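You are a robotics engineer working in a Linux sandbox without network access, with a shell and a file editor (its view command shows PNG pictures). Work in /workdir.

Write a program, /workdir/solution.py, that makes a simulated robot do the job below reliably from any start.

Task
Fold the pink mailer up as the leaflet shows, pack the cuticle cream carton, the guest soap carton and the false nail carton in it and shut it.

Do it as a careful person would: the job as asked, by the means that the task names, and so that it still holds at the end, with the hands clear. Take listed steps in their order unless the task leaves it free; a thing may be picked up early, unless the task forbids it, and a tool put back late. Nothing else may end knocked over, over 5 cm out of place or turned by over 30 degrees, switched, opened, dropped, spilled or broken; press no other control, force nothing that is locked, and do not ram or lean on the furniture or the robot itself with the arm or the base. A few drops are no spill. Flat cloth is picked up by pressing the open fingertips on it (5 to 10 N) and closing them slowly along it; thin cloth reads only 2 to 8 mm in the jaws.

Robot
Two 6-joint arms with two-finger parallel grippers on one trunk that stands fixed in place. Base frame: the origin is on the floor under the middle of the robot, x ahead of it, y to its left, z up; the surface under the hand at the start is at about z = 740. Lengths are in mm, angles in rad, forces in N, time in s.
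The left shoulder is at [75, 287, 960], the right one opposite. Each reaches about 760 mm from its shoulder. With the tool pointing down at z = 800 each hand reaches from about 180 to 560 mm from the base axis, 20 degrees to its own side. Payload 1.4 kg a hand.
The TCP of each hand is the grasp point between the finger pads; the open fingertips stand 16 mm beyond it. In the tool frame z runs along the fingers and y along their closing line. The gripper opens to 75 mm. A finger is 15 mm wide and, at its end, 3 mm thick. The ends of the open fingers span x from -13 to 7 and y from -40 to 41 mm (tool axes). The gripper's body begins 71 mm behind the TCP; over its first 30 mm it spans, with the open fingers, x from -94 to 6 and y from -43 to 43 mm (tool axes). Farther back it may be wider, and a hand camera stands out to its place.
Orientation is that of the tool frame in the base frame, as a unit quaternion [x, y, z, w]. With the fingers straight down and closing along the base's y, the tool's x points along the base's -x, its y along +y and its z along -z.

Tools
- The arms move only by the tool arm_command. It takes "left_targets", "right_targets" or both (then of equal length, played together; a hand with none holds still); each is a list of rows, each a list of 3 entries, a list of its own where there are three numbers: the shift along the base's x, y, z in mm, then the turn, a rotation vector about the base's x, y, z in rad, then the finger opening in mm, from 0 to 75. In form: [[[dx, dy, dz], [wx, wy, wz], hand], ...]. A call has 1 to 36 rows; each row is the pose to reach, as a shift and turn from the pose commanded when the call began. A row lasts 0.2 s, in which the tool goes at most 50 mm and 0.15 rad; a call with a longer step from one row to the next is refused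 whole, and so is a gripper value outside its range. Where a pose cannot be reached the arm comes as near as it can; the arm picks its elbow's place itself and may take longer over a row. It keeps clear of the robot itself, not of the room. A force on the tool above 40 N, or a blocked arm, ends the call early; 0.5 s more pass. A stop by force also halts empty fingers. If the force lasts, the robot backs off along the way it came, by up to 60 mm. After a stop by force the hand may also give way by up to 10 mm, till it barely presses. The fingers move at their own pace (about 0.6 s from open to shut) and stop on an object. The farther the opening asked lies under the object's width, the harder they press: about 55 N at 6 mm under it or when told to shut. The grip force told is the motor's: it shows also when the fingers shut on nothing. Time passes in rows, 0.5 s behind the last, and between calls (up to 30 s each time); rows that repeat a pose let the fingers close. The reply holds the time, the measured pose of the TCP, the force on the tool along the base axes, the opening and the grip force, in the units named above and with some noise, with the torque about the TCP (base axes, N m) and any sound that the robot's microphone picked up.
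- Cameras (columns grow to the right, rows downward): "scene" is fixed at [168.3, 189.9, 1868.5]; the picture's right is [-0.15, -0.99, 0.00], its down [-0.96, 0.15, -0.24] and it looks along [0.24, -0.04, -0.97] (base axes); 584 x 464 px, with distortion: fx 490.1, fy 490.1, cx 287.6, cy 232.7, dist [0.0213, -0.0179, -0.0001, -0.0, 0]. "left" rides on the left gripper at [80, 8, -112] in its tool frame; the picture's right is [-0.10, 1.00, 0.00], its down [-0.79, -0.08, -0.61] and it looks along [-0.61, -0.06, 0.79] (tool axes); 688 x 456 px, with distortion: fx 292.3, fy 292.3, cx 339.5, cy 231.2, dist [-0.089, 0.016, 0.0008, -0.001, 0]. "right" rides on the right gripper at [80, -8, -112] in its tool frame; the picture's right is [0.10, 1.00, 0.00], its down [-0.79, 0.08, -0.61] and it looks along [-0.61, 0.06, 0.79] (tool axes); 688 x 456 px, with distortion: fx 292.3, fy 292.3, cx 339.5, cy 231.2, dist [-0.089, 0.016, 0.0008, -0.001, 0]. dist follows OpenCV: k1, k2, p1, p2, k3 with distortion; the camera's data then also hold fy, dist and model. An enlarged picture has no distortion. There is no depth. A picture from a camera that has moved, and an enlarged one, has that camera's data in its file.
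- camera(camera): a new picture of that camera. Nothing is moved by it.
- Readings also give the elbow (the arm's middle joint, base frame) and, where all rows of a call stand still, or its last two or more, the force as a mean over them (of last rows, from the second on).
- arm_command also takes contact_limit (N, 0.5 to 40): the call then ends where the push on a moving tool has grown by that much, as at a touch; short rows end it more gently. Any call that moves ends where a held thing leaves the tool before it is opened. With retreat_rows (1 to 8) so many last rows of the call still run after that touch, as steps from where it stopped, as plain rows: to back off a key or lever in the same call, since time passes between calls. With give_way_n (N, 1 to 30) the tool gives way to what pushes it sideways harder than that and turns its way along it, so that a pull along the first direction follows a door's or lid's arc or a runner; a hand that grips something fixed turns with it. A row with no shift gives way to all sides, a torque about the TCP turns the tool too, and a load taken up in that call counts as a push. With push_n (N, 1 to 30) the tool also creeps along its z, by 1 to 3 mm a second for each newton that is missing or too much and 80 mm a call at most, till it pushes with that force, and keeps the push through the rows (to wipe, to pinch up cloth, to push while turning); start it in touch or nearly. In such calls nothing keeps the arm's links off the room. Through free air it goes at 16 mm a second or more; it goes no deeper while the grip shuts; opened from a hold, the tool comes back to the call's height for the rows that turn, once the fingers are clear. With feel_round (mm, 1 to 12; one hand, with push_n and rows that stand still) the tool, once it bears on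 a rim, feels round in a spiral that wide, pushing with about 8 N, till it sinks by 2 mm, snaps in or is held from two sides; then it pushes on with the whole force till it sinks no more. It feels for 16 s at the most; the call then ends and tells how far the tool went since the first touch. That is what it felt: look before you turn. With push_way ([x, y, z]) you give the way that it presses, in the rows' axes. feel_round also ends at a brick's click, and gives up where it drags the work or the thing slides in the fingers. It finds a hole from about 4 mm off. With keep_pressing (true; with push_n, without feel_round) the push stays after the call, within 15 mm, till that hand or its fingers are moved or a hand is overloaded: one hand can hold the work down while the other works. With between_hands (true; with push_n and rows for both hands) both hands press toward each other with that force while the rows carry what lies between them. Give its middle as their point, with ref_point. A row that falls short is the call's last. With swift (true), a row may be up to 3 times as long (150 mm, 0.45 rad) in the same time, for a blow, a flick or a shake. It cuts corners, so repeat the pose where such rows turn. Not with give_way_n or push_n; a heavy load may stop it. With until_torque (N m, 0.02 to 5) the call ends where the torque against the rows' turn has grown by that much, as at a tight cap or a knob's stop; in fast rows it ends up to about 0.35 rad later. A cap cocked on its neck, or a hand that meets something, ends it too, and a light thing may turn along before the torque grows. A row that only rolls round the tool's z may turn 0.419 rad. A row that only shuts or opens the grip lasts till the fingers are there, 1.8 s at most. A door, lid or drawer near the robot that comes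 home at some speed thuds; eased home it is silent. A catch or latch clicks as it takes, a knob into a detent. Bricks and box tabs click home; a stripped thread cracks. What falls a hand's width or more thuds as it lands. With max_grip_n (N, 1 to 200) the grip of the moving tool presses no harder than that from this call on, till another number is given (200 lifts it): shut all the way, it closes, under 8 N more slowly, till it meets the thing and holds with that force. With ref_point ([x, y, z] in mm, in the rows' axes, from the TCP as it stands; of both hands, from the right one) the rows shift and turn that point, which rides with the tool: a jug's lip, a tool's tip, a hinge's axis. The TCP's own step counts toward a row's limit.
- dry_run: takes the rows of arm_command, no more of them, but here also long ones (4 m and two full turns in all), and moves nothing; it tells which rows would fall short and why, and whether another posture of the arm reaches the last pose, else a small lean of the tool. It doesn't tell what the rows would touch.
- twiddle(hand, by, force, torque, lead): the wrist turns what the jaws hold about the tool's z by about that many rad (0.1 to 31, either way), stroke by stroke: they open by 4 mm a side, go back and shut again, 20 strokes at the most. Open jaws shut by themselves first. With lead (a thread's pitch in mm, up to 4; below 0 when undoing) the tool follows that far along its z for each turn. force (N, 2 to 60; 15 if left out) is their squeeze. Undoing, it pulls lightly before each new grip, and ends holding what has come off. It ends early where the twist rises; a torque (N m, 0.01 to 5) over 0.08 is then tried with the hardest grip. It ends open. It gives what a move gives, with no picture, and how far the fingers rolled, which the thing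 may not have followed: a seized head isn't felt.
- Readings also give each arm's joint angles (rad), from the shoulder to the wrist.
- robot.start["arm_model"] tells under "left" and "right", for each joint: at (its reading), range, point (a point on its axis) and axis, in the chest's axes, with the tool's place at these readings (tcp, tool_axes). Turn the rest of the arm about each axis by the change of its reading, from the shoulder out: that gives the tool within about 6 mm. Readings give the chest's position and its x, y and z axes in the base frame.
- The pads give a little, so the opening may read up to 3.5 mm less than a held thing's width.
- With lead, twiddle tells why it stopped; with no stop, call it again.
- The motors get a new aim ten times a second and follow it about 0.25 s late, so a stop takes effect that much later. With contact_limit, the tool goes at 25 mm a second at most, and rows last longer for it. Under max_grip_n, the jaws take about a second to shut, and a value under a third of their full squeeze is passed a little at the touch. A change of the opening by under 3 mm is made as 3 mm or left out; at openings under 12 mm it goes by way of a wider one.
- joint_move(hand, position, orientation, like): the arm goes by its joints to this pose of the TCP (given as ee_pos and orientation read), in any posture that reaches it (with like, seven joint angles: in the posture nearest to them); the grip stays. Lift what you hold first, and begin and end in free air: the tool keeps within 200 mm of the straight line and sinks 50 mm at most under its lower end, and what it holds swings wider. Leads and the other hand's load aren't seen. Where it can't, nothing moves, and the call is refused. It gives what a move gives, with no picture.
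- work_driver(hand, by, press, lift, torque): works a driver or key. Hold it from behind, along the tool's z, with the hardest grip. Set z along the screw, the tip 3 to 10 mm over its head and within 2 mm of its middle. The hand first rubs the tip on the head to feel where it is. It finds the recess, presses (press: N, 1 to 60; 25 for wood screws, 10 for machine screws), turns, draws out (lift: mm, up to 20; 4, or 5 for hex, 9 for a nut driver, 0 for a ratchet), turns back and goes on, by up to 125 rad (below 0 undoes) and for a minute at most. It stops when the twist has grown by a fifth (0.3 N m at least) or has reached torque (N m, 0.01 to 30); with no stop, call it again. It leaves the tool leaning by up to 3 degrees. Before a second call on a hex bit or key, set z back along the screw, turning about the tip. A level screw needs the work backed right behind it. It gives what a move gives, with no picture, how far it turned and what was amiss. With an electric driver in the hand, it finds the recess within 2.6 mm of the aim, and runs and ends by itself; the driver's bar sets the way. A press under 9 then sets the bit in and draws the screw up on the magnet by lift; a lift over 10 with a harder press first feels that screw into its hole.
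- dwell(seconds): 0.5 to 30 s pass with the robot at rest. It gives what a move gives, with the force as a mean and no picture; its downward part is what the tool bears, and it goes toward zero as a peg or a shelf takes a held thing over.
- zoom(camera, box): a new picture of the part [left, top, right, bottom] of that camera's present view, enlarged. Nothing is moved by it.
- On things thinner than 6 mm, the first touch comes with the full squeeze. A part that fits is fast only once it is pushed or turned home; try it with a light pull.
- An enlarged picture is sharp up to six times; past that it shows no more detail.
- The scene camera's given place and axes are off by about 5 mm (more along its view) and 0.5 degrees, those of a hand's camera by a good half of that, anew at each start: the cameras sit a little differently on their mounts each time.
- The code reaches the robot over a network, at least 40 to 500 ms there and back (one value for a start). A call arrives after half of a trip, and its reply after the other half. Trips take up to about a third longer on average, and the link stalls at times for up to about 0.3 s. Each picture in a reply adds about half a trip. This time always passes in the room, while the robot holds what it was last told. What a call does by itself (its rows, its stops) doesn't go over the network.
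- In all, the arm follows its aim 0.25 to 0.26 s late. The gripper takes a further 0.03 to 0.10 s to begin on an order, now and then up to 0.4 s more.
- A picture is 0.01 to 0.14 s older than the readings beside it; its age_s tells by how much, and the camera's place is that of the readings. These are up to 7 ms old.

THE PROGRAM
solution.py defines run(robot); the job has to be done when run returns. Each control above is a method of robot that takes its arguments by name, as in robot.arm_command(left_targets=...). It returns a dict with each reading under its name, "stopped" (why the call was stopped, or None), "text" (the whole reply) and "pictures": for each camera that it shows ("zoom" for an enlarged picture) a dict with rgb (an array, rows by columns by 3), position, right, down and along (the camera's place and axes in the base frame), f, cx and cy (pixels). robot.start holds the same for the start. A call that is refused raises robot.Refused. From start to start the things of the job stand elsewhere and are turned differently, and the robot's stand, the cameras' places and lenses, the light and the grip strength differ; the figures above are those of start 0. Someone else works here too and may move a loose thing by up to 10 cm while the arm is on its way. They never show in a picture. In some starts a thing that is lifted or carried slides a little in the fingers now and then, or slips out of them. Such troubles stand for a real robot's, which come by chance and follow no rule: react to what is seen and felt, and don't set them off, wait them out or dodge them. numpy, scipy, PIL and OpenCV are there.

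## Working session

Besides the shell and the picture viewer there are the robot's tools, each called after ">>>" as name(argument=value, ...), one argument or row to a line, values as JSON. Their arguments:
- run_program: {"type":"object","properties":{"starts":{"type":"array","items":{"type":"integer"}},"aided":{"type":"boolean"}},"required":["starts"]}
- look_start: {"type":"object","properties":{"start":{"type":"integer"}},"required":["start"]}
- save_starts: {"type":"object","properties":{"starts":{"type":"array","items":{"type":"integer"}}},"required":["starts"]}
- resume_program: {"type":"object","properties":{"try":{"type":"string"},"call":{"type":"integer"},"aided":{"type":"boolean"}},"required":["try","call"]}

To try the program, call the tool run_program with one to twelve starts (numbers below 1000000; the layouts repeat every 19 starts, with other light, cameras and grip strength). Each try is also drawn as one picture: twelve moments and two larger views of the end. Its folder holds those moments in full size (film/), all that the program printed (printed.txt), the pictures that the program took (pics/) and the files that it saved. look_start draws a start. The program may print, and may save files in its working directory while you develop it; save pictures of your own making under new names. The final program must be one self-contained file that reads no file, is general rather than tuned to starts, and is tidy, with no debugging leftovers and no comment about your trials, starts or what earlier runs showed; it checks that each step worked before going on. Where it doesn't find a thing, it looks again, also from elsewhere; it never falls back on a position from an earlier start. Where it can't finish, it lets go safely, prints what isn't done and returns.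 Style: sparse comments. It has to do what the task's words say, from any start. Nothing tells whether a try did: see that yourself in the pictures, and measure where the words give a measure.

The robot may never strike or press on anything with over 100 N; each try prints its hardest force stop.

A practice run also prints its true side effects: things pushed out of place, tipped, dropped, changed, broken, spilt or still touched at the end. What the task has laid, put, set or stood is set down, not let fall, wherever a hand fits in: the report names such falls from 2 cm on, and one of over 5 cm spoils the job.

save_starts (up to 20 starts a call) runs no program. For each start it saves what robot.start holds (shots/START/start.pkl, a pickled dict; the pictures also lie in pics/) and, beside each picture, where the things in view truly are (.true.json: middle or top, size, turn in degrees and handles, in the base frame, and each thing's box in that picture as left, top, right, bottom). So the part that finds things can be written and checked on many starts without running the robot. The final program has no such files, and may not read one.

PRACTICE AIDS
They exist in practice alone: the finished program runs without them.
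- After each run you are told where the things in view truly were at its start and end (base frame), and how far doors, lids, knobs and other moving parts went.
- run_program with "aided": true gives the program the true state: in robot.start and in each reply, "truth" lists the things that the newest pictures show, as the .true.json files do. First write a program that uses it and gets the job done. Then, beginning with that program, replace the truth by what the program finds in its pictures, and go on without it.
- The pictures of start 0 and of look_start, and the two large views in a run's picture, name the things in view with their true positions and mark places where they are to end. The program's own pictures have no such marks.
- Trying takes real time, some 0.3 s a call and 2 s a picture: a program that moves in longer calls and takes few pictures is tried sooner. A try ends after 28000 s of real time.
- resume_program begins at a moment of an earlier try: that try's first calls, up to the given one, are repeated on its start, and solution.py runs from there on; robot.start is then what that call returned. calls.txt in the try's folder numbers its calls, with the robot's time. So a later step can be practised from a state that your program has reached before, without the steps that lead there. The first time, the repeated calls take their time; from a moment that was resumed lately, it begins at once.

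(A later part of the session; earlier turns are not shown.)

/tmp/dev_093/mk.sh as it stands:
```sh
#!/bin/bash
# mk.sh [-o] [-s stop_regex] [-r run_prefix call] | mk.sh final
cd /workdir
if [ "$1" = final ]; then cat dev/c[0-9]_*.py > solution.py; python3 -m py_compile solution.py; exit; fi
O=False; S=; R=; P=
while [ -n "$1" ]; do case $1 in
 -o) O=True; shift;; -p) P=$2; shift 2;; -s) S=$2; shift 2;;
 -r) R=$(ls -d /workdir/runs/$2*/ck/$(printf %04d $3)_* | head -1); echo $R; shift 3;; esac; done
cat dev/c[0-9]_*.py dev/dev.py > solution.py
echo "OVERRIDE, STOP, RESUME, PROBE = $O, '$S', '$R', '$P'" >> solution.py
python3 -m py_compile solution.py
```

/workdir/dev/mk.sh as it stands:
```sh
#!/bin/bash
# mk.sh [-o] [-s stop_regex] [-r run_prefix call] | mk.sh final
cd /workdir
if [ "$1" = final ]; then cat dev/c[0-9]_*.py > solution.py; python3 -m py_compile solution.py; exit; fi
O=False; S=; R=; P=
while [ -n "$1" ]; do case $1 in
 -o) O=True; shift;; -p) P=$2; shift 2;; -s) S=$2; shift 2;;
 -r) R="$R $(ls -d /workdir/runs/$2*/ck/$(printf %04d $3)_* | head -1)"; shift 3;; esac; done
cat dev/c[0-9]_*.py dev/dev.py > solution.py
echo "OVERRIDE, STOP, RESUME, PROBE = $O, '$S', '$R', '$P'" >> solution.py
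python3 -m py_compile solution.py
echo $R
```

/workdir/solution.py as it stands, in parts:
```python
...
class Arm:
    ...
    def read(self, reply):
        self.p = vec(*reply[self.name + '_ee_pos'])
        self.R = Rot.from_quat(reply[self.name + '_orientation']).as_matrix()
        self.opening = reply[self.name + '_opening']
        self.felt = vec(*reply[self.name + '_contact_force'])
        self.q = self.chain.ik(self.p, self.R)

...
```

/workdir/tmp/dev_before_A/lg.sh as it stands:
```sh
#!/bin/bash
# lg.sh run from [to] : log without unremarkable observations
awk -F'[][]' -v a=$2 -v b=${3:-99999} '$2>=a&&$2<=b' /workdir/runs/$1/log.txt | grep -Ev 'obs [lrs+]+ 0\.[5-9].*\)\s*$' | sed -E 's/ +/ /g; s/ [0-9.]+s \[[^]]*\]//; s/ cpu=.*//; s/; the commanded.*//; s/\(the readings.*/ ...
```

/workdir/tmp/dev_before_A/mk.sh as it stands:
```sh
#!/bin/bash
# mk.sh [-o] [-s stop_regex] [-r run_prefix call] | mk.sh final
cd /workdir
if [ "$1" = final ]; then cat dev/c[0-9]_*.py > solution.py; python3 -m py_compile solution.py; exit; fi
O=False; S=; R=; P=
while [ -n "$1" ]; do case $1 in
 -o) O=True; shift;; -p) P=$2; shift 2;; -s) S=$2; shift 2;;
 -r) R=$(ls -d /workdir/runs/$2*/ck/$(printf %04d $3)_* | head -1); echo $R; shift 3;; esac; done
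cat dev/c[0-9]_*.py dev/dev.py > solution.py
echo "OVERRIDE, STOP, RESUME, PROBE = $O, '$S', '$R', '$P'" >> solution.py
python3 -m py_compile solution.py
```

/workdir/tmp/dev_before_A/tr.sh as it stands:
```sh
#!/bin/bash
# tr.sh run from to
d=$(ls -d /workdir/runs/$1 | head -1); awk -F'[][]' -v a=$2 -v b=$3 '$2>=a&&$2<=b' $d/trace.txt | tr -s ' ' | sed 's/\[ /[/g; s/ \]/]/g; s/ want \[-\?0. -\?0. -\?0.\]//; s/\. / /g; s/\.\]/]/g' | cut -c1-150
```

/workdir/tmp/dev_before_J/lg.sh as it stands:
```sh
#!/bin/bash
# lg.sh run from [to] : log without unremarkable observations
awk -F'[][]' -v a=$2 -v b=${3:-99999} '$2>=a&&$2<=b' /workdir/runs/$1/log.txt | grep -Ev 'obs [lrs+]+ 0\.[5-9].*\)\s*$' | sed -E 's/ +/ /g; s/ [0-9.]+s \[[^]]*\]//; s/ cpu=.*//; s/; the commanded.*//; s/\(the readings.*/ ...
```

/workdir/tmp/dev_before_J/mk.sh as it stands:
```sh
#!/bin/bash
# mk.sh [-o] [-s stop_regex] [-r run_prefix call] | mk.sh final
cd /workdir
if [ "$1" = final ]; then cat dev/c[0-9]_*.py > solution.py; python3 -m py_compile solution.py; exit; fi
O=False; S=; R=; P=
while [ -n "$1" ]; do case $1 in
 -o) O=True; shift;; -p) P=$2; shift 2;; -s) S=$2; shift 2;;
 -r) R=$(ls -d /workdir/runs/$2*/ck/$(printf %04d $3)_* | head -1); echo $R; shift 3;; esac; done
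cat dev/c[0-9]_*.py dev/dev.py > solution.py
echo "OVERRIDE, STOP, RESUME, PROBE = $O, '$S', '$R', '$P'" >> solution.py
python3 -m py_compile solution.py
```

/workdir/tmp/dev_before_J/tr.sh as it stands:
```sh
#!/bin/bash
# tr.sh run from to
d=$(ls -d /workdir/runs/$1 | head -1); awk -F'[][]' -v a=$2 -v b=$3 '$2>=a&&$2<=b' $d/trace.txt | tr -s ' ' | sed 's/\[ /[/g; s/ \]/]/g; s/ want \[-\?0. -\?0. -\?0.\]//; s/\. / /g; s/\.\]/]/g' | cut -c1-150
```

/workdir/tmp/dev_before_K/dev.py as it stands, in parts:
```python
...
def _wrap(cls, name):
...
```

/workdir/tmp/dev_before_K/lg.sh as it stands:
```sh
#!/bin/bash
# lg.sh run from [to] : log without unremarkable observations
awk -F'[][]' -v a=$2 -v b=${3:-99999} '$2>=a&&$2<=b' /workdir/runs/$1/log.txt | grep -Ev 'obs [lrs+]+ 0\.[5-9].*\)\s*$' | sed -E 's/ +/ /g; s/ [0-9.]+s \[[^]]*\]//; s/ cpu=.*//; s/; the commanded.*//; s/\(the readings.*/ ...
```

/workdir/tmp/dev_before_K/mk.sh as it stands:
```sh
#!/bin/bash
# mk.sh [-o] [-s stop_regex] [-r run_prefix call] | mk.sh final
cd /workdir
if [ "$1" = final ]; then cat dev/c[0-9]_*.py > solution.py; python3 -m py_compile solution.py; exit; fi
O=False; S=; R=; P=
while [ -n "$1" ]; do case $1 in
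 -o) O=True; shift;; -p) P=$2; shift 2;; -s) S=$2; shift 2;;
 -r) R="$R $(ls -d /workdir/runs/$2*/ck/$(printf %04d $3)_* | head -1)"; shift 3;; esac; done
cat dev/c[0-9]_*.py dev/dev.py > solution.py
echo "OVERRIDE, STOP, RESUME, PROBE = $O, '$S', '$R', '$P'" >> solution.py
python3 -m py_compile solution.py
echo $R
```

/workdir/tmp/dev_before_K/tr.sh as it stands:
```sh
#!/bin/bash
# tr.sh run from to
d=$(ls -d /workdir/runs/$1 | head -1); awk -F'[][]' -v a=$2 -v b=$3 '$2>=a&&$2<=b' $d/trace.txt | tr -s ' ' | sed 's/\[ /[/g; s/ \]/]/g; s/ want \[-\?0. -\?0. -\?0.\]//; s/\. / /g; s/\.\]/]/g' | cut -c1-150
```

```bash
cd /workdir; cat dev/dev.py; bash dev/tr.sh 106_start60 697 734
```

```text
# ---------------- dev layer ----------------
import pickle as _pk, builtins as _b, time as _time, os as _os, traceback as _tb, sys as _sys
np.set_printoptions(precision=1, suppress=True, linewidth=200)
_log, _trace = open('log.txt', 'w'), open('trace.txt', 'w')
_S = dict(count=0, job=None, t=0, share=0)
TRUTH = {}
SHORT = {'front wall': 'front', 'back wall': 'back', 'lid': 'lid', 'tuck flap': 'flap'}
for _s, _T in (('left', 'L'), ('right', 'R')):
    SHORT.update({_s + ' front ear': 'fear' + _T, _s + ' back ear': 'bear' + _T, _s + ' lid wing': 'wing' + _T,
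                  _s + ' outer wall': 'outer' + _T, _s + ' wall top': 'top' + _T, _s + ' inner wall': 'inner' + _T})


def say(*a):
    _b.print(f"[{_S['count']}]", *a, file=_log, flush=True)


def print(*a):
    say('PRINT', *a)
    _b.print(*a)


def _wrap(cls, name):
    def deco(f):
        old = getattr(cls, name)
        def new(self, *a, **k):
            return f(old, self, *a, **k)
        new.__name__ = name
        setattr(cls, name, new)
    return deco


@_wrap(Arms, 'call')
def _(old, self, control, **kw):
    r = old(self, control, **kw)
    _S['count'] += 1
    _S['t'] = r.get('time_s', _S['t'])
    if control in ('camera', 'zoom'):
        _os.makedirs('im', exist_ok=True)
        p = dict(r['pictures']['zoom' if control == 'zoom' else kw['camera']])
        p['rgb'] = cv2.imencode('.png', p['rgb'])[1]
        _pk.dump(p, open(f"im/{_S['count']}.pkl", 'wb'))
    for t in r.get('truth') or []:
        if 'top' not in t:
            n = t['name'].replace('pink mailer ', '')
            TRUTH[SHORT.get(n, n)] = (_S['count'], t)
    w = _S['job']
    if w and control == 'arm_command':
        f, names = _sys._getframe(), []
        while f:
            if f.f_code.co_name not in ('_', 'new', 'move', 'swing', 'call') and len(names) < 2:
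                names.append(f.f_code.co_name)
            f = f.f_back
        for a in self.both:
            if a.name + '_targets' in kw:
                n, Z = a.now(), rz(w.place[2])
                heard = [l for l in r['text'].split('\n') if 'heard' in l]
                _b.print(f"[{_S['count']}]", '<'.join(names), a.name[0],  'tip', w.local(n.tip), 'err', (n.tip - a.goal.tip) @ Z,
                         'want', a.goal.force @ Z, 'F', a.felt @ Z, 'g', a.opening, r['stopped'] or '', *heard, file=_trace, flush=True)
                if 'out of reach' in r['text'] and not r['stopped']:
                    say('  ', '<'.join(names), *[l[:330] for l in r['text'].split('\n') if 'out of reach' in l])
                if heard or r['stopped']:
                    say('  ', '<'.join(names), (r['stopped'] or '')[:70], *heard)
    return r


@_wrap(World, 'view')
def _(old, self, *a, **k):
    v = old(self, *a, **k)
    v.count = _S['count']
    return v


@_wrap(World, 'fit')
def _(old, self, *a):
    p, f = old(self, *a)
    _S['share'], _S['fits'] = f.sum() / (p.sum() + 10), _S.get('fits', 0) + 1
    _S['lost'] = [n for n, i in BLANK.index.items() if f[i] < 0.35 * p[i] - 2 and self.spread(n)]
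    return p, f


def _arms(w):
    return {a.name: {k: vars(v) if k == 'goal' else [vars(p) for p in v] if k == 'trail' else v
                     for k, v in vars(a).items() if k not in ('chain', 'error')} for a in w.arms.both}


def _state(w):
    return dict(count=_S['count'], x=w.x.copy(), C=w.C.copy(), seen=w.seen.copy(), jitter=w.jitter.copy(), arms=_arms(w),
                pinching=(w.left.pinching, w.right.pinching), cartons=[dict(vars(c)) for c in w.cartons], truth=dict(TRUTH),
                clicks=w.arms.clicks, tries={(k[0].__name__, *k[1:]): v for k, v in w.tries.items()},
                rest={k: v for k, v in vars(w).items() if k not in (
                    'x', 'C', 'seen', 'jitter', 'arms', 'left', 'right', 'cartons', 'tries', 'overview', 'place', 'angles')})


def _restore(w, s):
    if len(s['x']) == 66:
        s['x'], s['C'] = np.insert(s['x'], (46, 66), 0), np.insert(np.insert(s['C'], (46, 66), 0, 0), (46, 66), 0, 1)
    w.x[:], w.C, w.seen, w.jitter, w.arms.clicks = s['x'], s['C'].copy(), s['seen'].copy(), s['jitter'], s['clicks']
    for a in w.arms.both:
        a.chain.limits[:] = vars(a.chain).setdefault('orig', a.chain.limits.copy())
        if not s['C'][20:].any():
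            a.narrow()
    for a in w.arms.both:
        vars(a).update(s['arms'][a.name])
        a.goal, a.trail = Pose(**a.goal), [Pose(**p) for p in a.trail]
    w.left.pinching, w.right.pinching = s['pinching']
    for c, v in zip(w.cartons, s['cartons']):
        vars(c).update(v)
    w.tries = {(getattr(w, k[0]), *k[1:]): v for k, v in s['tries'].items() if hasattr(w, k[0])}
    vars(w).update(s['rest'])
    TRUTH.update(s['truth'])
    _S['count'] = s['count']


def _compare(w, since, fix=False):
    out = []
    if 'pink mailer' in TRUTH and TRUTH['pink mailer'][0] >= since:
        m = TRUTH['pink mailer'][1]
        d = np.r_[w.place[:2] - m['centre'][:2], wrap(w.place[2] - m['yaw'] - 90)]
        out.append(f"d({d[0]:.0f},{d[1]:.0f},{d[2]:.1f})" + (f" TILT{m['tilt']}" if m['tilt'] > 1 else ''))
    for n in list(BLANK.index)[1:]:
        est, sd = w[n], w.spread(n)
        true = TRUTH[n][1]['now'] if n in TRUTH and TRUTH[n][0] >= since else None
        shown = _S.setdefault('shown', {})
        off = true is not None and abs(true - est) > 3
        if off or abs(est - shown.get(n, 0)) > 2.5:
            shown[n] = est
            out.append(f"{n}={est:.0f}~{sd:.0f}" + ('' if true is None else f"/{true:.0f}") + ('!' if off else ''))
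        if fix and true is not None and abs(true - est) > 6 and sd:
            w.angles[BLANK.index[n]] = w.seen[3 + BLANK.index[n]] = true
            out[-1] += 'FIX'
    return ' '.join(out)


@_wrap(World, 'observe')
def _(old, self, views, *a, **k):
    _os.makedirs('obs', exist_ok=True)
    state = _state(self)
    state.update(views=[(v.camera, v.count) for v in views], args=(a, k))
    t0, _S['fits'] = _time.process_time(), 0
    ok = old(self, views, *a, **k)
    state['after'] = self.x.copy()
    _pk.dump(state, open(f"obs/{_S['count']:04d}_{len(_os.listdir('obs'))}.pkl", 'wb'))
    say('  obs', '+'.join(v.camera[0] for v in views), f"{_S['share']:.2f}", '' if ok else 'REJECTED', f"{_time.process_time() - t0:.1f}s",
        self.place.round(), _compare(self, views[0].count, OVERRIDE and ok))
    _S['t2'] = _S.get('t2', 0) + (_S['fits'] > 1)
    return ok


for _name in ('locate', 'follow'):
    @_wrap(Carton, _name)
    def _(old, self, view, *a, **k):
        ok = old(self, view, *a, **k)
        true = TRUTH.get(self.name, (0, None))
        d = ''
        if ok and true[0] >= view.count:
            d = f"d{self.p - true[1]['centre']} {wrap(2 * (bearing(self.R[:, 0]) - true[1]['yaw'])) / 2:.0f} tilt {true[1]['tilt']}"
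        say('  ', old.__name__, self.colour, view.camera, ok, d)
        return ok


for _name in ('drag', 'swivel', 'carry'):
    @_wrap(Bench, _name)
    def _(old, self, *a):
        if old.__name__ != 'carry' or self.off(a[0], 12, 4):
            say('  ', old.__name__, *(np.round(v) for v in a))
        return old(self, *a)


@_wrap(Job, 'advance')
def _(old, self):
    _, choice, *arguments = self.steps[0]
    action = getattr(self, choice)(*arguments)
    if action:
        name = '_'.join([action[0].__name__, *map(str, action[1:])])
        _os.makedirs('ck', exist_ok=True)
        _pk.dump(_state(self), open(f"ck/{_S['count']:04d}_{name}.pkl", 'wb'))
        say('==', name, f"t={_S['t']:.0f} cpu={_time.process_time():.0f}")
        if STOP and re.match(STOP, name):
            raise SystemExit
    return old(self)


@_wrap(Hand, 'move')
def _(old, self, *poses, **k):
    caller = _sys._getframe(2).f_code.co_name
    if not (PROBE and re.match(PROBE, caller)):
        return old(self, *poses, **k)
    n = 4 if len(poses) > 7 else 1
    n = len(poses) if poses[0] is poses[-1] else n
    for i in range(0, len(poses), n):
        old(self, *poses[i:i + n], **k)
        count = _S['count']
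        self.arms.call('camera', camera=self.name)
        self.arms.call('camera', camera='scene')
        side = 'L' if self.name == 'left' else 'R'
        names = ['outer' + side, 'top' + side, 'inner' + side, 'fear' + side, 'bear' + side, 'wing' + side, 'front', 'back', 'lid', 'flap']
        say('  probe', caller, self.now().tip.round(), self.arm.felt.round(), self.arm.opening,
            *(f"{n[:2]}{TRUTH[n][1]['now']:.0f}" for n in names if n in TRUTH and TRUTH[n][0] > count))


@_wrap(World, 'freeze')
def _(old, self):
    for a in self.arms.both:
        say('  cal', a.name, np.degrees(a.error[:6]), a.error[11:14], 'stretch', a.error[20].round(), np.sqrt(np.diag(self.C)[self.SLOTS[a.name]][20]).round(1))
    old(self)


@_wrap(Job, 'leave_lid')
def _(old, self):
    say('  lid tip', self.right.now().tip)
    old(self)


class _Resumed:
    def __init__(self, robot, start):
        self._r, self.start = robot, start

    def __getattr__(self, name):
        return getattr(self._r, name)


def run(robot):
    global RESUME
    if RESUME:
        def gap(f):
            s = _pk.load(open(f, 'rb'))['arms']
            return sum(norm(s[n]['p'] - robot.start[n + '_ee_pos']) for n in s)
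        RESUME = min(RESUME.split(), key=gap)
        say('resume', RESUME, gap(RESUME))
        robot = _Resumed(robot, _pk.load(open(_os.path.dirname(RESUME) + '/../start.pkl', 'rb')))
    _pk.dump(dict(robot.start), open('start.pkl', 'wb'))
    job = _S['job'] = Job(robot)
    try:
        if RESUME:
            steps = job.steps
            _restore(job, _pk.load(open(RESUME, 'rb')))
            job.steps = steps[-len(job.steps):]
            job.tries = {}
            while job.steps:
                job.advance()
        else:
            job.work()
    except Failed as trouble:
        print(f'Stopped: {trouble}. Not done: {"; ".join(step[0] for step in job.steps)}.')
    except SystemExit:
        return
    except Exception:
        say(_tb.format_exc())
        raise
    job.clear()
    say('END', f"t={_S['t']:.0f} cpu={_time.process_time():.0f}")
[698] go<approach r tip [-13.8 -197.5 79.8] err [-1.8 -1.7 0.1] F [0.3 -1 2.7] g 30.2 
[701] approach<roll_side r tip [-13.3 -198.1 79.7] err [-1.3 -2.3 0] F [-0.3 -1.3 3] g 30.2 
[702] settle<approach r tip [-13.5 -197.2 79.2] err [-1.5 -1.4 -0.4] F [-0.4 -0.2 1.4] g 30.2 
[703] settle<approach r tip [-12.8 -195.9 79] err [-0.8 -0.1 -0.6] F [-1.9 -1.3 2.1] g 30.2 
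[704] settle<approach r tip [-11.2 -196.5 79.7] err [0.8 -0.7 0.1] F [-2.8 -1.1 1.8] g 30.2 
[705] roll_side<lock_side r tip [-9.7 -162.3 58.7] err [2.3 0.5 1.1] F [-2.3 -1.1 3.3] g 30.2 
[706] settle<roll_side r tip [-10.5 -162.8 57.5] err [1.5 0 -0.1] F [0.3 0 2.1] g 30.2 
[707] settle<roll_side r tip [-12.5 -162.7 55.9] err [-0.5 0.1 -1.7] F [1.5 0.6 0.9] g 30.2 
[708] settle<roll_side r tip [-10.3 -163.3 57.3] err [1.7 -0.5 -0.3] F [-0.5 -1.1 -2.5] g 30.2 
[709] roll_side<lock_side r tip [-13.2 -79 90.4] err [-1.2 3 5.7] want [0 1.8 -0.3] F [-3.2 -1.7 2.7] g 30.2 
[710] roll_side<lock_side r tip [-12.4 -67.7 80.4] err [-0.4 2.8 3.7] want [0 3.5 -5] F [-0.4 -4.2 4.9] g 28.8 
[711] roll_side<lock_side r tip [-11.8 -60.5 60] err [0.2 3.4 2.3] want [0 2.5 -5.5] F [-1.9 -4.5 4] g 28.4 
[712] roll_side<lock_side r tip [-9.7 -63 44] err [2.3 2.9 6.4] want [-0 4 -3] F [0.1 -2 1.6] g 24.5 stopped in row 4 (right hand): the held thing lef
[713] take_up<roll_side l tip [-23.6 84.9 33] err [-1.1 0.6 -0.7] want [0 0 -20] F [1 1.8 17.4] g 9.0 
[714] roll_side<lock_side r tip [-11.5 -61.2 41.6] err [0.5 4.8 4.1] want [-0 4 -3] F [-1.6 -3.8 5.5] g 24.5 
[715] roll_side<lock_side r tip [-12.7 -70.3 31.2] err [-0.7 5 2.3] want [0 6 -2] F [2.8 -1.4 5.9] g 15.8 
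[716] seat_side<lock_side r tip [-12.3 -75.1 18.6] err [-0.3 4.9 1.6] F [0 -1 3.2] g 29.2 
[717] settle<seat_side r tip [-11.7 -76.8 17.2] err [0.3 3.2 0.2] F [-0 0.6 1.8] g 29.2 
[718] settle<seat_side r tip [-11.4 -76.9 16.7] err [0.6 3.1 -0.3] F [-3.5 -3.3 1.7] g 29.2 
[719] settle<seat_side r tip [-11.4 -78.8 16.1] err [0.6 1.2 -0.9] F [0.6 2 0.7] g 29.2 
[720] seat_side<lock_side r tip [-12.2 -85.8 13.6] err [-0.2 -0.8 -3.4] F [5 6.8 -0.2] g 8.3 
[721] seat_side<lock_side r tip [-15.3 -89.3 7.6] err [-3.3 -4.3 -5.4] want [-0 -3 -24] F [0.4 3.9 29.9] g 8.3 
[722] seat_side<lock_side r tip [-13.4 -89.4 11.1] err [-1.4 -4.4 1.1] want [-0 -3 -12.8] F [-2.1 1.5 22.9] g 8.6 
[723] seat_side<lock_side r tip [-12.7 -90 10.8] err [0.7 -0.6 -0.3] F [1.4 1.4 -0.2] g 30.6 
[724] seat_side<lock_side r tip [-4.9 -80.9 77.5] err [-2.9 -8.9 -6.5] F [3.5 3 -0.9] g 0.0 
[725] seat_side<lock_side r tip [-4.7 -78.6 70.2] err [-2.7 -6.6 -2.8] F [-3.9 -2 2] g 0.0 
[726] settle<seat_side r tip [-4.3 -74.9 70.5] err [-2.3 -2.9 -2.5] F [-1.3 -1.2 2.2] g 0.0 
[727] settle<seat_side r tip [-3.2 -73 72.3] err [-1.2 -1 -0.7] F [-2.9 -2.6 0.6] g 0.0 
[728] settle<seat_side r tip [-1.2 -72.1 73] err [0.8 -0.1 -0] F [-3.2 -3.2 0.8] g 0.0 
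[729] seat_side<lock_side r tip [-0.6 -70.2 68.2] err [1.4 1.8 2.2] want [0 0 -10] F [-1.9 -3.1 14.9] g 0.0 
[730] seat_side<lock_side r tip [-2.4 -70.8 63.8] err [-0.4 1.2 -0.2] want [0 0 -19] F [-4.4 -5.7 24.5] g 0.0 
[731] seat_side<lock_side r tip [2.1 -64.9 89.1] err [4.1 7.1 5.1] F [-5.5 -5.3 -0.3] g 0.0 
[732] go<survey r tip [-48.1 -107.7 113.7] err [-3.1 -7.7 -6.3] F [1 1.2 -1.1] g 0.0 
```

```bash
cd /workdir; cat dev/c6_bench.py
```

```text
class Hand:
    """One hand, moved in the mailer's axes."""

    def __init__(self, bench, arm, home, lookouts):
        self.bench, self.arms, self.arm, self.home, self.lookouts = bench, bench.arms, arm, home, lookouts
        self.name, self.pinching = arm.name, False

    @property
    def other(self):
        return self.bench.right if self is self.bench.left else self.bench.left

    @property
    def holding(self):
        return self.pinching or self.arm.goal.force.any()

    @property
    def goal(self):
        return self.bench.unplaced(self.arm.goal)

    def now(self, like=None):
        return self.bench.unplaced(self.arm.now(like and self.bench.placed(like)))

    def placed(self, pose):
        return self.arm.leaned(self.bench.placed(pose))

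    def reaches(self, *poses):
        return self.arm.reaches(*map(self.placed, poses))

    def room(self, pose, wanted):
        """By how much a pose has more than the gaps wanted to mailer, table, trunk and other arm."""
        if not self.reaches(pose):
            return -np.inf
        return (Room(self).gaps(self.arm.joints(self.placed(pose)), pose.grip) - wanted).min()

    def move(self, *poses, speed=35.0, **options):
        self.arms.move({self.arm: list(map(self.placed, poses))}, speed, **options)

    def track(self, poses, speed, every=2, limit=14):
        """Follows the poses, making up on the way for what the soft joints lose sideways."""
        extra = np.zeros(3)
        for i in range(0, len(poses), every):
            part = poses[i:i + every]
            self.move(*(pose.but(extra) for pose in part), speed=speed)
            extra += 0.7 * (part[-1].tip - self.now().tip) * (1, 1, 0)
            extra *= limit / max(limit, norm(extra))

    def settle(self):
        """Brings a hand that touches nothing onto its goal."""
        arm = self.arm
        for _ in range(3):
            if not 1 < norm(arm.now().tip - arm.goal.tip) < 15:
                break
            arm.told = arm.chain.fk(arm.chain.ik(*arm.told) - 0.7 * (arm.joints(arm.goal) - arm.q))[:2]
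            self.arms.move({arm: [arm.goal]})

    def go(self, pose, load=False):
        self.arms.swing({self.arm: Room(self, load).way(self.placed(pose))})

    def approach(self, pose):
        """Goes to a pose short of the mailer and looks that the mailer is still there."""
        self.free()
        if not self.other.holding:
            self.other.park()
        for _ in range(3):
            self.go(pose)
            self.bench.look(self)
            if norm(self.now().tip - pose.tip) < 15:
                self.move(pose, pose)
                return self.settle()
        raise Failed('the mailer does not stay in its place')

    def land(self, pose, newtons):
        """Sets the fingertips down where the pose says and presses."""
        self.move(pose.but(UP * 8), pose.but(UP * 8))
        self.settle()
        free = max(self.arm.felt[2], 0)
        self.move(pose.but(UP * 2), pose, speed=3)
        for _ in range(10):
            if self.arm.felt[2] > free + 6:
                tip = self.now(pose.but(force=-UP * self.arm.felt[2])).tip
                return self.move(pose.but(tip=tip, force=-UP * newtons))
            self.move(self.goal.but(-UP * 1.5))
        raise Failed(f'the {self.name} hand finds nothing to press on')

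    def insist(self, way, **options):
        """Pushes on along a way until the fingertip has got as far as its goal."""
        target = self.goal.tip
        for _ in range(3):
            short = (target - self.now().tip) @ way
            if short > 1:
                self.move(self.goal.but(way * min(short, 8)), **options)

    def bear(self):
        """Makes the push that is felt as hard as the one that is meant."""
        for _ in range(3):
            excess = norm(self.arm.felt) - norm(self.goal.force)
            if not -5 < excess < 3:
                self.move(self.goal.but(UP * np.clip(excess / 6, -1.2, 2)))

    def hold(self, pose, newtons):
        """Holds the mailer down with the fingertips."""
        pose = pose.resting()
        if not self.holding or norm(self.goal.tip - pose.tip) > 25:
            self.approach(pose.but(UP * 45))
            self.land(pose, newtons)
        self.bear()

    def pinch(self, pose, newtons, openings):
        """Takes a wall between the fingers from above."""
        self.approach(pose.but(UP * 50))
        self.move(pose, speed=10)
        self.settle()
        self.pinching = True
        self.move(*[pose.but(grip=0)] * 6, max_grip_n=newtons)
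        if not openings[0] <= self.arm.opening <= openings[1]:
            raise Failed(f'the {self.name} hand has missed the wall')

    def leave(self, *shifts, speed=20, **changes):
        """Eases off whatever the fingers touch and draws back by the shifts."""
        at = self.now()
        self.move(at, *(at.but(shift, **changes) for shift in shifts), speed=speed)
        self.arm.relax()

    def free(self):
        if self.pinching:
            self.move(self.now().but(grip=0), *[self.now().but(grip=34)] * 3)
            self.pinching = False
            self.leave(vec(-5, 0, 15), vec(-12, 0, 46), vec(-40, 0, 52))
        elif self.holding:
            self.leave(UP * 45)

    def back_out(self):
        """Returns to free air the way it came."""
        trail = [pose.but(force=(0, 0, 0), squeeze=0) for pose in self.arm.trail[::-1]]
        if trail and not self.pinching:
            self.arms.move({self.arm: trail[2:-1:2] + trail[-1:]}, 20)
            self.arm.let_rest()
            self.arm.trail = []

    def park(self):
        self.free()
        if norm(self.arm.goal.tip - self.home.tip) > 40:
            self.go(self.bench.unplaced(self.home))


class Bench(World):
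    """The two hands at the table, with the mailer and the cartons."""

    def __init__(self, robot):
        super().__init__(robot)
        self.left = Hand(self, self.arms.left, Pose((230, 600, 930), aimed(60), 75),
                         [Pose((-55, 90, 125), aimed(-10, 15)), Pose((-10, 190, 110), aimed(-45, 10)),
                          Pose((-50, -10, 170), aimed(10, 10))])
        self.right = Hand(self, self.arms.right, Pose((290, -420, 930), aimed(-25), 75),
                          [Pose((-45, -100, 120), aimed(40, 20)), Pose((10, -160, 100), aimed(85, 20)),
                           Pose((-70, -40, 150), aimed(30, 30))])
        self.cartons = [Carton('cuticle cream carton', 'green', (90, 26, 18)),
                        Carton('guest soap carton', 'orange', (56, 36, 17)),
                        Carton('false nail carton', 'purple', (75, 34, 16))]
        self.tray = np.zeros((0, 3))

    def placed(self, pose):
        Z = rz(self.place[2])
        return pose.but(tip=self.point(pose.tip), R=Z @ pose.R, force=Z @ pose.force)

    def unplaced(self, pose):
        Z = rz(-self.place[2])
        return pose.but(tip=self.local(pose.tip), R=Z @ pose.R, force=Z @ pose.force)

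    def from_above(self):
        return self.view('scene', self.point(vec(40, 0, 40)), 260)

    def look(self, *hands):
        """Brings the estimate up to date; where the mailer is not as thought, looks for it afresh."""
        views = [self.view(hand.name) for hand in hands] + [self.from_above()]
        if not self.observe(views):
            self.doubt(15, **{name: 12 for name in BLANK.index if self.spread(name)})
            if not self.observe(views):
                self.find()
                if not self.observe(views):
                    raise Failed('the mailer cannot be made out')
        for hand in hands:
            hand.arm.goal = hand.arm.now()
        return views

    def survey(self, hand, *names):
        """Looks from one place after another until these hinges are known."""
        seen, spin = False, rz(np.clip(wrap(self.place[2]), -35, 35) - self.place[2])
        for pose in hand.lookouts:
            if seen and all(self.spread(name) < 4 for name in names):
                break
            pose = pose.but(tip=spin @ pose.tip, R=spin @ pose.R)
            if hand.room(pose, (10, 10, 10, 35)) > 0:
                try:
                    hand.go(pose)
                    seen = self.look(hand)
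                except Failed:
                    hand.back_out()
        if not seen:
            hand.park()
            self.look()

    @contextmanager
    def folding(self, hand, spread, expected, mm=3, **disturbed):
        """Round a stroke: its hinges are looked at afterwards, between where they were and where they should be."""
        try:
            yield
        except Failed:
            self.seen[[3 + BLANK.index[name] for name in expected]] = list(expected.values())
            raise
        self.expect(spread, **expected)
        self.doubt(mm, **disturbed)
        self.survey(hand, *list(expected)[:2])

    def calibrate(self, hand, stations):
        """Learns an arm's errors from pictures of the flat mailer."""
        hand.other.park()
        seen = []
        for shift, angles in stations:
            pose = self.unplaced(Pose(self.point(0 * X) + shift, aimed(*angles)))
            if hand.reaches(pose):
                hand.go(pose)
                hand.move(pose)
                seen.append(self.observe([self.view(hand.name)], search=False))
                hand.arm.goal = hand.arm.now()
        hand.park()
        if not self.observe([self.from_above()], search=False) and not any(seen[-1:]):
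            raise Failed('the mailer was moved while it was measured')

    def seek(self, carton):
        """Finds a carton that is not where it was last seen."""
        near = vec(400, -150, TABLE) if carton.p is None else carton.p
        self.right.park()
        if carton.locate(self.view('scene', near, 330)):
            return
        for x, y in ((270, -250), (400, -130), (430, -330), (270, -70), (330, 150)):
            self.right.go(self.unplaced(Pose((x, y, TABLE + 230), aimed(bearing((x - 60, y + 300))), 75)))
            if carton.locate(self.view('right')) or carton.locate(self.view('scene', near, 330)):
                return
        raise Failed(f'the {carton.name} cannot be found')

    def find_cartons(self):
        """The cartons lie in a row across the middle of their tray, which tells where that is."""
        for carton in self.cartons:
            self.seek(carton)
        middle = np.median([carton.p for carton in self.cartons], axis=0)
        R = min(self.cartons, key=lambda carton: norm(carton.p - middle)).R
        self.tray = middle + np.array(list(product((-80, 0, 80), (-100, 0, 100), (0,)))) @ R.T

    def site(self, hand, x, y, yaw, gap):
        """A place as that hand's arm reads it, shifted to the left until the tray is this far to its right."""
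        q = hand.arm.chain.ik(vec(x, y, TABLE), DOWN)
        x, y, _ = (x, y, 0) + hand.arm.true(q)[0] - hand.arm.chain.fk(q)[0]
        points = (self.tray - (x, y, 0)) @ rz(yaw)
        need = points[:, 1] + gap - np.maximum(abs(points[:, 0]) - 60, 0)
        return vec(x, y + np.clip(need.max() / heading(yaw)[0], 0, 70), yaw)

    def off(self, site, mm, degrees):
        return norm(site[:2] - self.place[:2]) > mm or abs(wrap(site[2] - self.place[2])) > degrees

    def outward(self, hand, p):
        """A hand that faces away from its shoulder."""
        return aimed(bearing(self.point(p) - hand.arm.chain.foot) - self.place[2])

    def drag(self, shift):
        """Slides the mailer over the table under a fingertip."""
        hand, spots = self.left, (vec(-14, 0, BOARD), vec(35, 0, BOARD))
        poses = [Pose(spot, R) for spot in spots for R in (self.outward(hand, spot), aimed(90))]
        on = poses[1] if self['back'] > 45 else max(poses, key=lambda on: min(hand.room(on, (-99, -99, 15, 0)), 0))
        hand.approach(on.but(UP * 80 if self['front'] > 45 else UP * 40))
        hand.land(on, 7)
        shift = rz(-self.place[2]) @ np.r_[shift, 0]
        pull, push = hand.goal.but(force=unit(shift) * 4 - UP * 7), dict(push_n=7, push_way=[0, 0, -1])
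        hand.move(pull, pull.but(shift), speed=12, **push)
        hand.insist(unit(shift), **push)
        moved = hand.now().tip - pull.tip
        hand.leave(UP * 80)
        self.place[:2] = self.point(moved)[:2]
        self.doubt(8)

    def swivel(self, degrees, middle):
        """Turns the mailer by pushing an edge that lies flat, so that its middle stays near a place."""
        hand, s = self.left, np.sign(degrees)
        centre, options = X * 50, []
        for panel, edge, way in (('innerL', vec(s * 46, 200, 0), -s * X), ('innerR', vec(-s * 46, -200, 0), s * X),
                                 ('flap', vec(240, -s * 72, 0), s * Y)):
            lever = edge - centre - way * ((edge - centre) @ way)
            pivot = centre - lever * (125 / norm(lever)) ** 2
            for share in (1, 0.6, 0.3):
                path = [Pose(pivot + rz(a) @ (edge - 6 * way - pivot), self.outward(hand, edge),
                             force=2.5 * (rz(a) @ way - UP)) for a in np.linspace(0, share * degrees, 8)]
                floor, end = (self.point(pivot + rz(share * degrees) @ (p - pivot)) for p in (0 * X, centre))
                drift = norm(end[:2] - middle) + 3 * max(285 - floor[0], 0)
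                if (self.on(panel, *edge)[2] < 4 and hand.reaches(*path)
                        and all(self.point(pose.tip)[0] > 280 for pose in path)):
                    lean = max(norm(log(hand.placed(pose).R @ self.placed(pose).R.T)) for pose in path)
                    options.append((drift + 200 * (lean - share), share * degrees, pivot, way, path))
        if not options:
            raise Failed('no edge of the mailer can be pushed')
        _, degrees, pivot, way, path = min(options, key=lambda option: option[0])
        on = path[0].but(-10 * way, force=(0, 0, 0))
        hand.approach(on.but(UP * 40))
        hand.land(on, 3)
        hand.move(*(pose.but(UP * hand.goal.tip[2]) for pose in path), speed=8, push_n=3, push_way=[0, 0, -1])
        hand.leave(UP * 70 - rz(degrees) @ way * 10)
        self.place[:] = *self.point(pivot - rz(degrees) @ pivot)[:2], self.place[2] + degrees
        self.doubt(12)

    def lay(self, site, mm=22, degrees=6):
        """Brings the mailer to a site by pushing and dragging it."""
        for _ in range(14):
            if not self.off(site, mm, degrees):
                return
            mm, degrees = 7, 3
            self.right.park()
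            angle = wrap(site[2] - self.place[2])
            middle = site[:2] + heading(site[2])[:2] * 50 + (vec(10, 50) if abs(angle) > 25 else 0)
            away = middle - self.point(X * 50)[:2]
            if abs(angle) > degrees and norm(away) < 70:
                self.swivel(np.clip(angle, -40, 40), middle)
            else:
                self.drag(away if abs(angle) > degrees else site[:2] - self.place[:2])
            self.survey(self.left)
        raise Failed('the mailer cannot be brought within reach')

    def carry(self, site):
        """Has the left hand hold the mailer at a site by its finished wall, or by the front if the wing is folded."""
        hand = self.left
        for _ in range(4):
            if not hand.pinching and self['wingL'] > 30:
                hand.pinch(Pose((-51.5, 5, 24), aimed(-90, 20, -2), 22), 30, (0, 6))
            elif not hand.pinching:
                hand.pinch(Pose((-27, 85, 34), aimed(0, 18), 34), 25, (6, 13))
            at, far, opening = hand.now().but(grip=0), self.off(site, 12, 4), hand.arm.opening
            if far:
                self.right.park()
                hand.move(at, at.but(UP * 12), speed=12)
                self.place[:] = site
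                hand.move(at.but(UP * 12), speed=12)
                hand.land(at.but(UP * 3), 20)
                self.doubt(5)
            elif not hand.goal.force.any():
                hand.move(at.but(force=-UP * 20), speed=3)
            hand.bear()
            if not far:
                return
            if hand.arm.opening < opening - 1.5:
                hand.free()
                self.doubt(25)
            self.look()
        raise Failed('the mailer cannot be carried to its place')
```

```bash
cd /workdir; ls runs/106_start60/ck; grep -n "cal " runs/106_start60/log.txt | cut -c1-200; bash dev/mk.sh -p 'roll_side|seat_side' -s 'lock_side_-1_never|pack|pick' -r 106_start60 697; python3 - <<'E'
s=open('/workdir/solution.py').read()
s+='''

@_wrap(Job, 'lock_side')
def _(old, self, s):
    old(self, s)
    raise SystemExit
'''
open('/workdir/solution.py','w').write(s)
E
```

```text
0001_measure.pkl
0125_peel_front.pkl
0151_peel_front.pkl
0178_peel_front.pkl
0203_tip_floor.pkl
0246_swing_back.pkl
0280_force_back.pkl
0301_force_front.pkl
0324_tuck_ear_1_back.pkl
0373_tuck_ear_1_front.pkl
0402_right_back.pkl
0421_peel_side_1.pkl
0445_raise_side_1.pkl
0470_lock_side_1.pkl
0505_tuck_ear_-1_front.pkl
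0558_tuck_ear_-1_back.pkl
0595_peel_side_-1.pkl
0623_raise_side_-1.pkl
0647_peel_side_-1.pkl
0675_raise_side_-1.pkl
0697_lock_side_-1.pkl
0734_lock_side_-1.pkl
0768_lock_side_-1.pkl
0800_lock_side_-1.pkl
0839_lock_side_-1.pkl
0875_lock_side_-1.pkl
0910_lock_side_-1.pkl
37:[125]   cal left [-0.4  0.6  0.1  1.6  1.  -2.5] [ 14.1 -10.6  -0.4] stretch -0.0 1.0
38:[125]   cal right [-0.6 -0.2  0.5 -0.6  0.2  1.1] [-5.2 -3.1 -1.5] stretch 3.0 3.2
/workdir/runs/106_start60/ck/0697_lock_side_-1.pkl
```

>>> resume_program(
  try="106_start60",
  call=697,
  aided=true,
)

```text
start 60: the program ran to its end; ended at 1267 s after 145 calls; force stops 1, the hardest at 40 N; side effects: gift left side is still touched; gift left inner is still touched; picture: runs/108_start60/film.png
truly, at the start (base frame, mm): pink mailer middle [420.0, 247.0, 741.0], turned -68.0 degrees; cuticle cream carton middle [464.0, -187.0, 753.0], turned -30.0 degrees; pink mailer top [424.0, 249.0, 743.0], turned -68.0 degrees; guest soap carton middle [494.0, -135.0, 752.0], turned -30.0 degrees; false nail carton middle [524.0, -81.0, 752.0], turned -30.0 degrees; pink mailer front wall middle [344.0, 216.0, 741.0], turned to 0.0 degrees (shut 90.0, open 0.0); pink mailer left front ear middle [304.0, 316.0, 741.0], turned to -0.0 degrees (shut 90.0, open 0.0); pink mailer left outer wall middle [375.0, 358.0, 741.0], turned to -0.0 degrees (shut 90.0, open 0.0); pink mailer right front ear middle [386.0, 117.0, 741.0], turned to -0.0 degrees (shut 90.0, open 0.0); pink mailer left wall top middle [361.0, 391.0, 741.0], turned to -0.0 degrees (shut 90.0, open 0.0); pink mailer back wall middle [497.0, 279.0, 741.0], turned to -0.0 degrees (shut 90.0, open 0.0); folded purple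 t-shirt middle [506.0, -463.0, 769.0], turned -89.0 degrees; pink mailer right outer wall middle [466.0, 136.0, 741.0], turned to -0.0 degrees (shut 90.0, open 0.0); pink mailer left back ear middle [455.0, 378.0, 741.0], turned to 0.0 degrees (shut 90.0, open 0.0); pink mailer left inner wall middle [348.0, 422.0, 741.0], turned to -0.0 degrees (shut 90.0, open 0.0); folded purple t-shirt middle [512.0, -458.0, 749.0], turned -91.0 degrees
truly, at the end (base frame, mm): pink mailer middle [354.0, 240.0, 742.0], turned -74.0 degrees; cuticle cream carton middle [464.0, -187.0, 753.0], turned -30.0 degrees; pink mailer top [358.0, 241.0, 743.0], turned -74.0 degrees; guest soap carton middle [494.0, -135.0, 752.0], turned -30.0 degrees; false nail carton middle [524.0, -81.0, 752.0], turned -30.0 degrees; pink mailer left front ear middle [303.0, 314.0, 772.0], turned to 89.5 degrees (shut 90.0, open 0.0); pink mailer left inner wall middle [332.0, 319.0, 773.0], turned to 85.8 degrees (shut 90.0, open 0.0); pink mailer left outer wall middle [330.0, 325.0, 773.0], turned to 89.8 degrees (shut 90.0, open 0.0); pink mailer left wall top middle [331.0, 322.0, 804.0], turned to 94.6 degrees (shut 90.0, open 0.0); pink mailer left back ear middle [359.0, 330.0, 772.0], turned to 89.5 degrees (shut 90.0, open 0.0); pink mailer right lid wing middle [433.0, 158.0, 854.0], turned to 0.1 degrees (shut 90.0, open 0.0); pink mailer front wall middle [304.0, 226.0, 773.0], turned to 89.4 degrees (shut 90.0, open 0.0); pink mailer right wall top middle [377.0, 158.0, 804.0], turned to 94.8 degrees (shut 90.0, open 0.0); pink mailer left lid wing middle [378.0, 351.0, 854.0], turned to 1.3 degrees (shut 90.0, open 0.0); pink mailer right outer wall middle [378.0, 155.0, 773.0],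 turned to 89.6 degrees (shut 90.0, open 0.0); pink mailer back wall middle [404.0, 254.0, 773.0], turned to 89.4 degrees (shut 90.0, open 0.0)
truly, parts that move: pink mailer front wall turns from 90 (shut) to 0 (open) degrees: 0 at the start, 0 to 158.7 on the way, 89.4 at the end; pink mailer left front ear turns from 90 (shut) to 0 (open) degrees: -0 at the start, -56.5 to 166.7 on the way, 89.5 at the end; pink mailer left outer wall turns from 90 (shut) to 0 (open) degrees: -0 at the start, -0.1 to 90.6 on the way, 89.8 at the end; pink mailer right front ear turns from 90 (shut) to 0 (open) degrees: -0 at the start, -56.5 to 165 on the way, 89.4 at the end; pink mailer left wall top turns from 90 (shut) to 0 (open) degrees: -0 at the start, -0.8 to 99.1 on the way, 94.6 at the end; pink mailer back wall turns from 90 (shut) to 0 (open) degrees: -0 at the start, -0.3 to 161.5 on the way, 89.4 at the end; pink mailer right outer wall turns from 90 (shut) to 0 (open) degrees: -0 at the start, -2.6 to 90.4 on the way, 89.6 at the end; pink mailer left back ear turns from 90 (shut) to 0 (open) degrees: 0 at the start, -68 to 159.9 on the way, 89.5 at the end
```

```bash
cd /workdir; W=200 bash dev/lg.sh 108_start60 690; bash dev/tr.sh 108_start60 705 900 | grep -v settle | tail -22
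```

```text
[697] == lock_side_-1 t=0
[700] obs r+s 0.78 d(6,-9,-0.5) front=89~0/89 back=90~0/89 lid=-3~0 flap=3~1 fearL=90~0/90 bearL=90~0/90 wingL=3~0/1 outerL=90~0/90 topL=94~0/95 innerL=86~0/86 fearR=90~1 bearR=91~0 outerR=38~0/38 top
[707] probe roll_side [ -10. -162. 58.] [-2. -2. 3.] 30.2 ou38 to2 in21 fe89 fr89
[713] probe roll_side [ -15. -122. 79.] [ 0. -1. -3.] 30.2 ou65 to2 in21 fe89 be90 fr89
[716] probe roll_side [-15. -80. 89.] [-2. -5. 1.] 30.2 ou90 to4 in23 fe90 be90 wi0
[719] probe roll_side [-15. -75. 84.] [ 0. -2. 1.] 23.8 ou90 to11 in34 fe90 be90 wi0
[722] probe roll_side [-14. -68. 79.] [ 1. -3. 2.] 28.8 ou90 to23 in45 fe90 be90 wi0
[725] probe roll_side [-14. -64. 71.] [-2. -4. 7.] 29.2 ou90 to47 in45 fe90 be90 wi0
[728] probe roll_side [-14. -61. 59.] [-1. -5. 4.] 28.1 ou90 to75 in43 fe90 be90 wi0
[731] probe roll_side [-13. -60. 49.] [-1. -6. 4.] 27.7 ou90 to92 in42 fe90 be90 fr89
[734] probe roll_side [-13. -62. 42.] [-2. -9. 7.] 25.2 ou90 to99 in46 fe90 be90 fr89
[737] probe roll_side [-14. -65. 37.] [ 1. -2. 7.] 21.6 ou90 to99 in57 fe90 be90 fr89
[740] probe roll_side [-14. -69. 32.] [4. 0. 6.] 19.8 ou90 to95 in66 fe90 be90 fr89
[743] probe seat_side [-12. -78. 32.] [-1. -2. 2.] 29.2 ou89 to97 in56 fe89 be89 fr89
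[746] probe seat_side [-12. -78. 32.] [-1. -2. 2.] 29.2 ou89 to97 in56 fe89 be89 fr89
[749] probe seat_side [-11. -77. 20.] [-1. 0. 3.] 29.2 ou89 to98 in61 fe89 be89 fr89
[752] probe seat_side [-11. -77. 19.] [-2. -3. 2.] 29.2 ou89 to98 in61 fe89 be89 fr89
[758] probe seat_side [-11. -86. 17.] [2. 6. 1.] 8.6 ou90 to70 in110 fe90 be90 fr89
[761] probe seat_side [-11. -86. 17.] [-2. -0. 2.] 8.6 ou90 to70 in110 fe90 be90 fr89
[764] probe seat_side [-11. -86. 17.] [-1. -1. 1.] 8.6 ou90 to70 in110 fe90 be90 fr89
[767] probe seat_side [-14. -90. 11.] [-2. 3. 37.] 8.6 ou90 to74 in106 fe90 be90 fr89
[770] probe seat_side [-14. -90. 11.] [-2. 2. 36.] 8.6 ou90 to76 in104 fe90 be90 fr89
[773] probe seat_side [-14. -90. 11.] [-3. 2. 36.] 8.6 ou90 to78 in102 fe90 be90 fr89
[776] probe seat_side [-14. -90. 10.] [-3. 1. 35.] 8.6 ou90 to80 in100 fe90 be90 fr89
[779] probe seat_side [-14. -90. 10.] [-4. 2. 35.] 8.6 ou90 to80 in100 fe90 be90 fr89
[782] probe seat_side [-13. -90. 12.] [-4. 0. 26.] 8.6 ou90 to81 in100 fe90 be90 fr89
[785] probe seat_side [-12. -89. 12.] [-4. 2. 28.] 8.6 ou90 to81 in99 fe90 be90 fr89
[788] probe seat_side [-12. -89. 12.] [-4. 1. 27.] 8.6 ou90 to81 in99 fe90 be90 fr89
[791] probe seat_side [-10. -87. 15.] [1. 2. 4.] 8.6 ou90 to81 in99 fe90 be90 fr89
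[794] probe seat_side [-14. -91. 12.] [-3. -4. 1.] 29.9 ou90 to81 in98 fe89 be90 fr89
[797] probe seat_side [-14. -91. 12.] [-2. -4. 1.] 29.9 ou90 to81 in98 fe89 be89 fr89
[800] probe seat_side [-14. -91. 12.] [-2. -4. 1.] 29.9 ou90 to81 in98 fe89 be89 fr89
[803] probe seat_side [-14. -91. 12.] [-2. -4. 1.] 29.9 ou90 to81 in98 fe89 be89 fr89
[806] probe seat_side [-12. -93. 81.] [ 0. 1. -2.] 29.5 ou90 to81 in98 fe89 be89 wi0
[809] probe seat_side [ -9. -85. 73.] [ 3. 3. -2.] 0.0 ou90 to81 in98 fe89 be89 wi0
[812] probe seat_side [ -7. -80. 77.] [ 3. 4. -2.] 0.0 ou90 to81 in98 fe89 be89 wi0
[815] probe seat_side [ -7. -80. 71.] [0. 0. 1.] 0.0 ou90 to81 in98 fe89 be89 wi0
[818] probe seat_side [ -6. -80. 70.] [-0. -1. 2.] 0.0 ou90 to81 in98 fe89 be89 wi0
[824] probe seat_side [ -1. -71. 67.] [-2. -3. 2.] 0.0 ou90 to81 in98 fe89 be89 wi0
[827] probe seat_side [ -1. -71. 62.] [-0. -1. 8.] 0.0 ou90 to90 in89 fe90 be90 wi0
[830] probe seat_side [ -2. -72. 59.] [-2. -2. 21.] 0.0 ou90 to94 in85 fe90 be90 wi0
[833] probe seat_side [ 0. -73. 80.] [ 0. 0. -2.] 0.0 ou90 to95 in84 fe89 be89 wi0
[836] probe seat_side [ 3. -66. 87.] [-4. -7. 0.] 0.0 ou90 to95 in84 fe89 be89 wi0
[839] obs r+s 0.71 d(8,-9,-1.1) outerR=90~0/90 topR=94~4/95 innerR=86~4
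[774] seat_side<lock_side r tip [-13.7 -89.5 10.4] err [-1.7 -4.5 -2.6] want [-0 -3 -24] F [-2.8 1.7 34.8] g 8.6 
[777] seat_side<lock_side r tip [-13.6 -89.5 10.3] err [-1.6 -4.5 -2.7] want [-0 -3 -24] F [-3.6 2.7 35] g 8.6 
[780] seat_side<lock_side r tip [-12.5 -89.6 11.6] err [-0.5 -4.6 1.6] want [0 -3 -12.8] F [-4.2 1.4 26.5] g 8.6 
[783] seat_side<lock_side r tip [-12.5 -89.5 12] err [-0.5 -4.5 2] want [0 -3 -12.8] F [-3.1 3.3 28] g 8.6 
[786] seat_side<lock_side r tip [-12.5 -89.5 12] err [-0.5 -4.5 2] want [0 -3 -12.8] F [-3.6 2.3 27.1] g 8.6 
[789] seat_side<lock_side r tip [-9.9 -87.2 15.2] err [2.6 2.3 3.3] F [1.3 2.1 4.3] g 8.6 
[792] seat_side<lock_side r tip [-13.5 -91.3 12] err [-1.1 -1.8 -0] F [-4.1 -2.9 1.1] g 29.9 
[795] seat_side<lock_side r tip [-13.7 -91.3 12] err [-1.2 -1.9 -0] F [-2.6 -3.1 1.3] g 29.9 
[798] seat_side<lock_side r tip [-13.7 -91.4 12] err [-1.3 -2 -0] F [-2.9 -3.8 0.6] g 29.9 
[801] seat_side<lock_side r tip [-13.7 -91.4 11.8] err [-1.3 -2 -0.1] F [-2.5 -2.9 1.3] g 29.9 
[804] seat_side<lock_side r tip [-11.9 -93 81.2] err [0.6 -3.6 -4.8] F [0.7 0.9 -1.8] g 29.5 
[807] seat_side<lock_side r tip [-8.7 -84.7 73] err [-6.7 -12.7 -11] F [4 2.4 -1.8] g 0.0 
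[810] seat_side<lock_side r tip [-7 -80.2 76.7] err [-5 -8.2 -7.3] F [4.2 3 -1.9] g 0.0 
[813] seat_side<lock_side r tip [-6.8 -80.5 71] err [-4.8 -8.5 -2] F [0.1 0.5 1.4] g 0.0 
[816] seat_side<lock_side r tip [-5.7 -79.7 69.8] err [-3.7 -7.7 -3.2] F [-0.4 -0.5 1.9] g 0.0 
[822] seat_side<lock_side r tip [-1.4 -71.4 66.6] err [0.6 0.6 0.6] F [-2.8 -2 1.7] g 0.0 
[825] seat_side<lock_side r tip [-1.4 -70.5 61.9] err [0.6 1.5 -4.1] want [0 0 -10] F [-0.5 -0.6 8.5] g 0.0 
[828] seat_side<lock_side r tip [-1.6 -71.9 58.7] err [0.4 0.1 -5.3] want [0 0 -19] F [-2.1 -1.1 21.1] g 0.0 
[831] seat_side<lock_side r tip [0.1 -72.7 79.9] err [2.1 -0.7 -2.1] F [0.2 0.4 -1.9] g 0.0 
[834] seat_side<lock_side r tip [3.1 -65.8 86.6] err [5.1 6.2 2.6] F [-5.2 -5.5 0.3] g 0.0 
[837] go<survey r tip [-49.6 -105.1 115.7] err [-4.6 -5.1 -4.3] F [4.8 4.4 0.7] g 0.0 
[840] go<survey r tip [12.5 -158.4 103.2] err [2.5 1.6 3.2] F [0.2 0.6 0.4] g 0.0 
```

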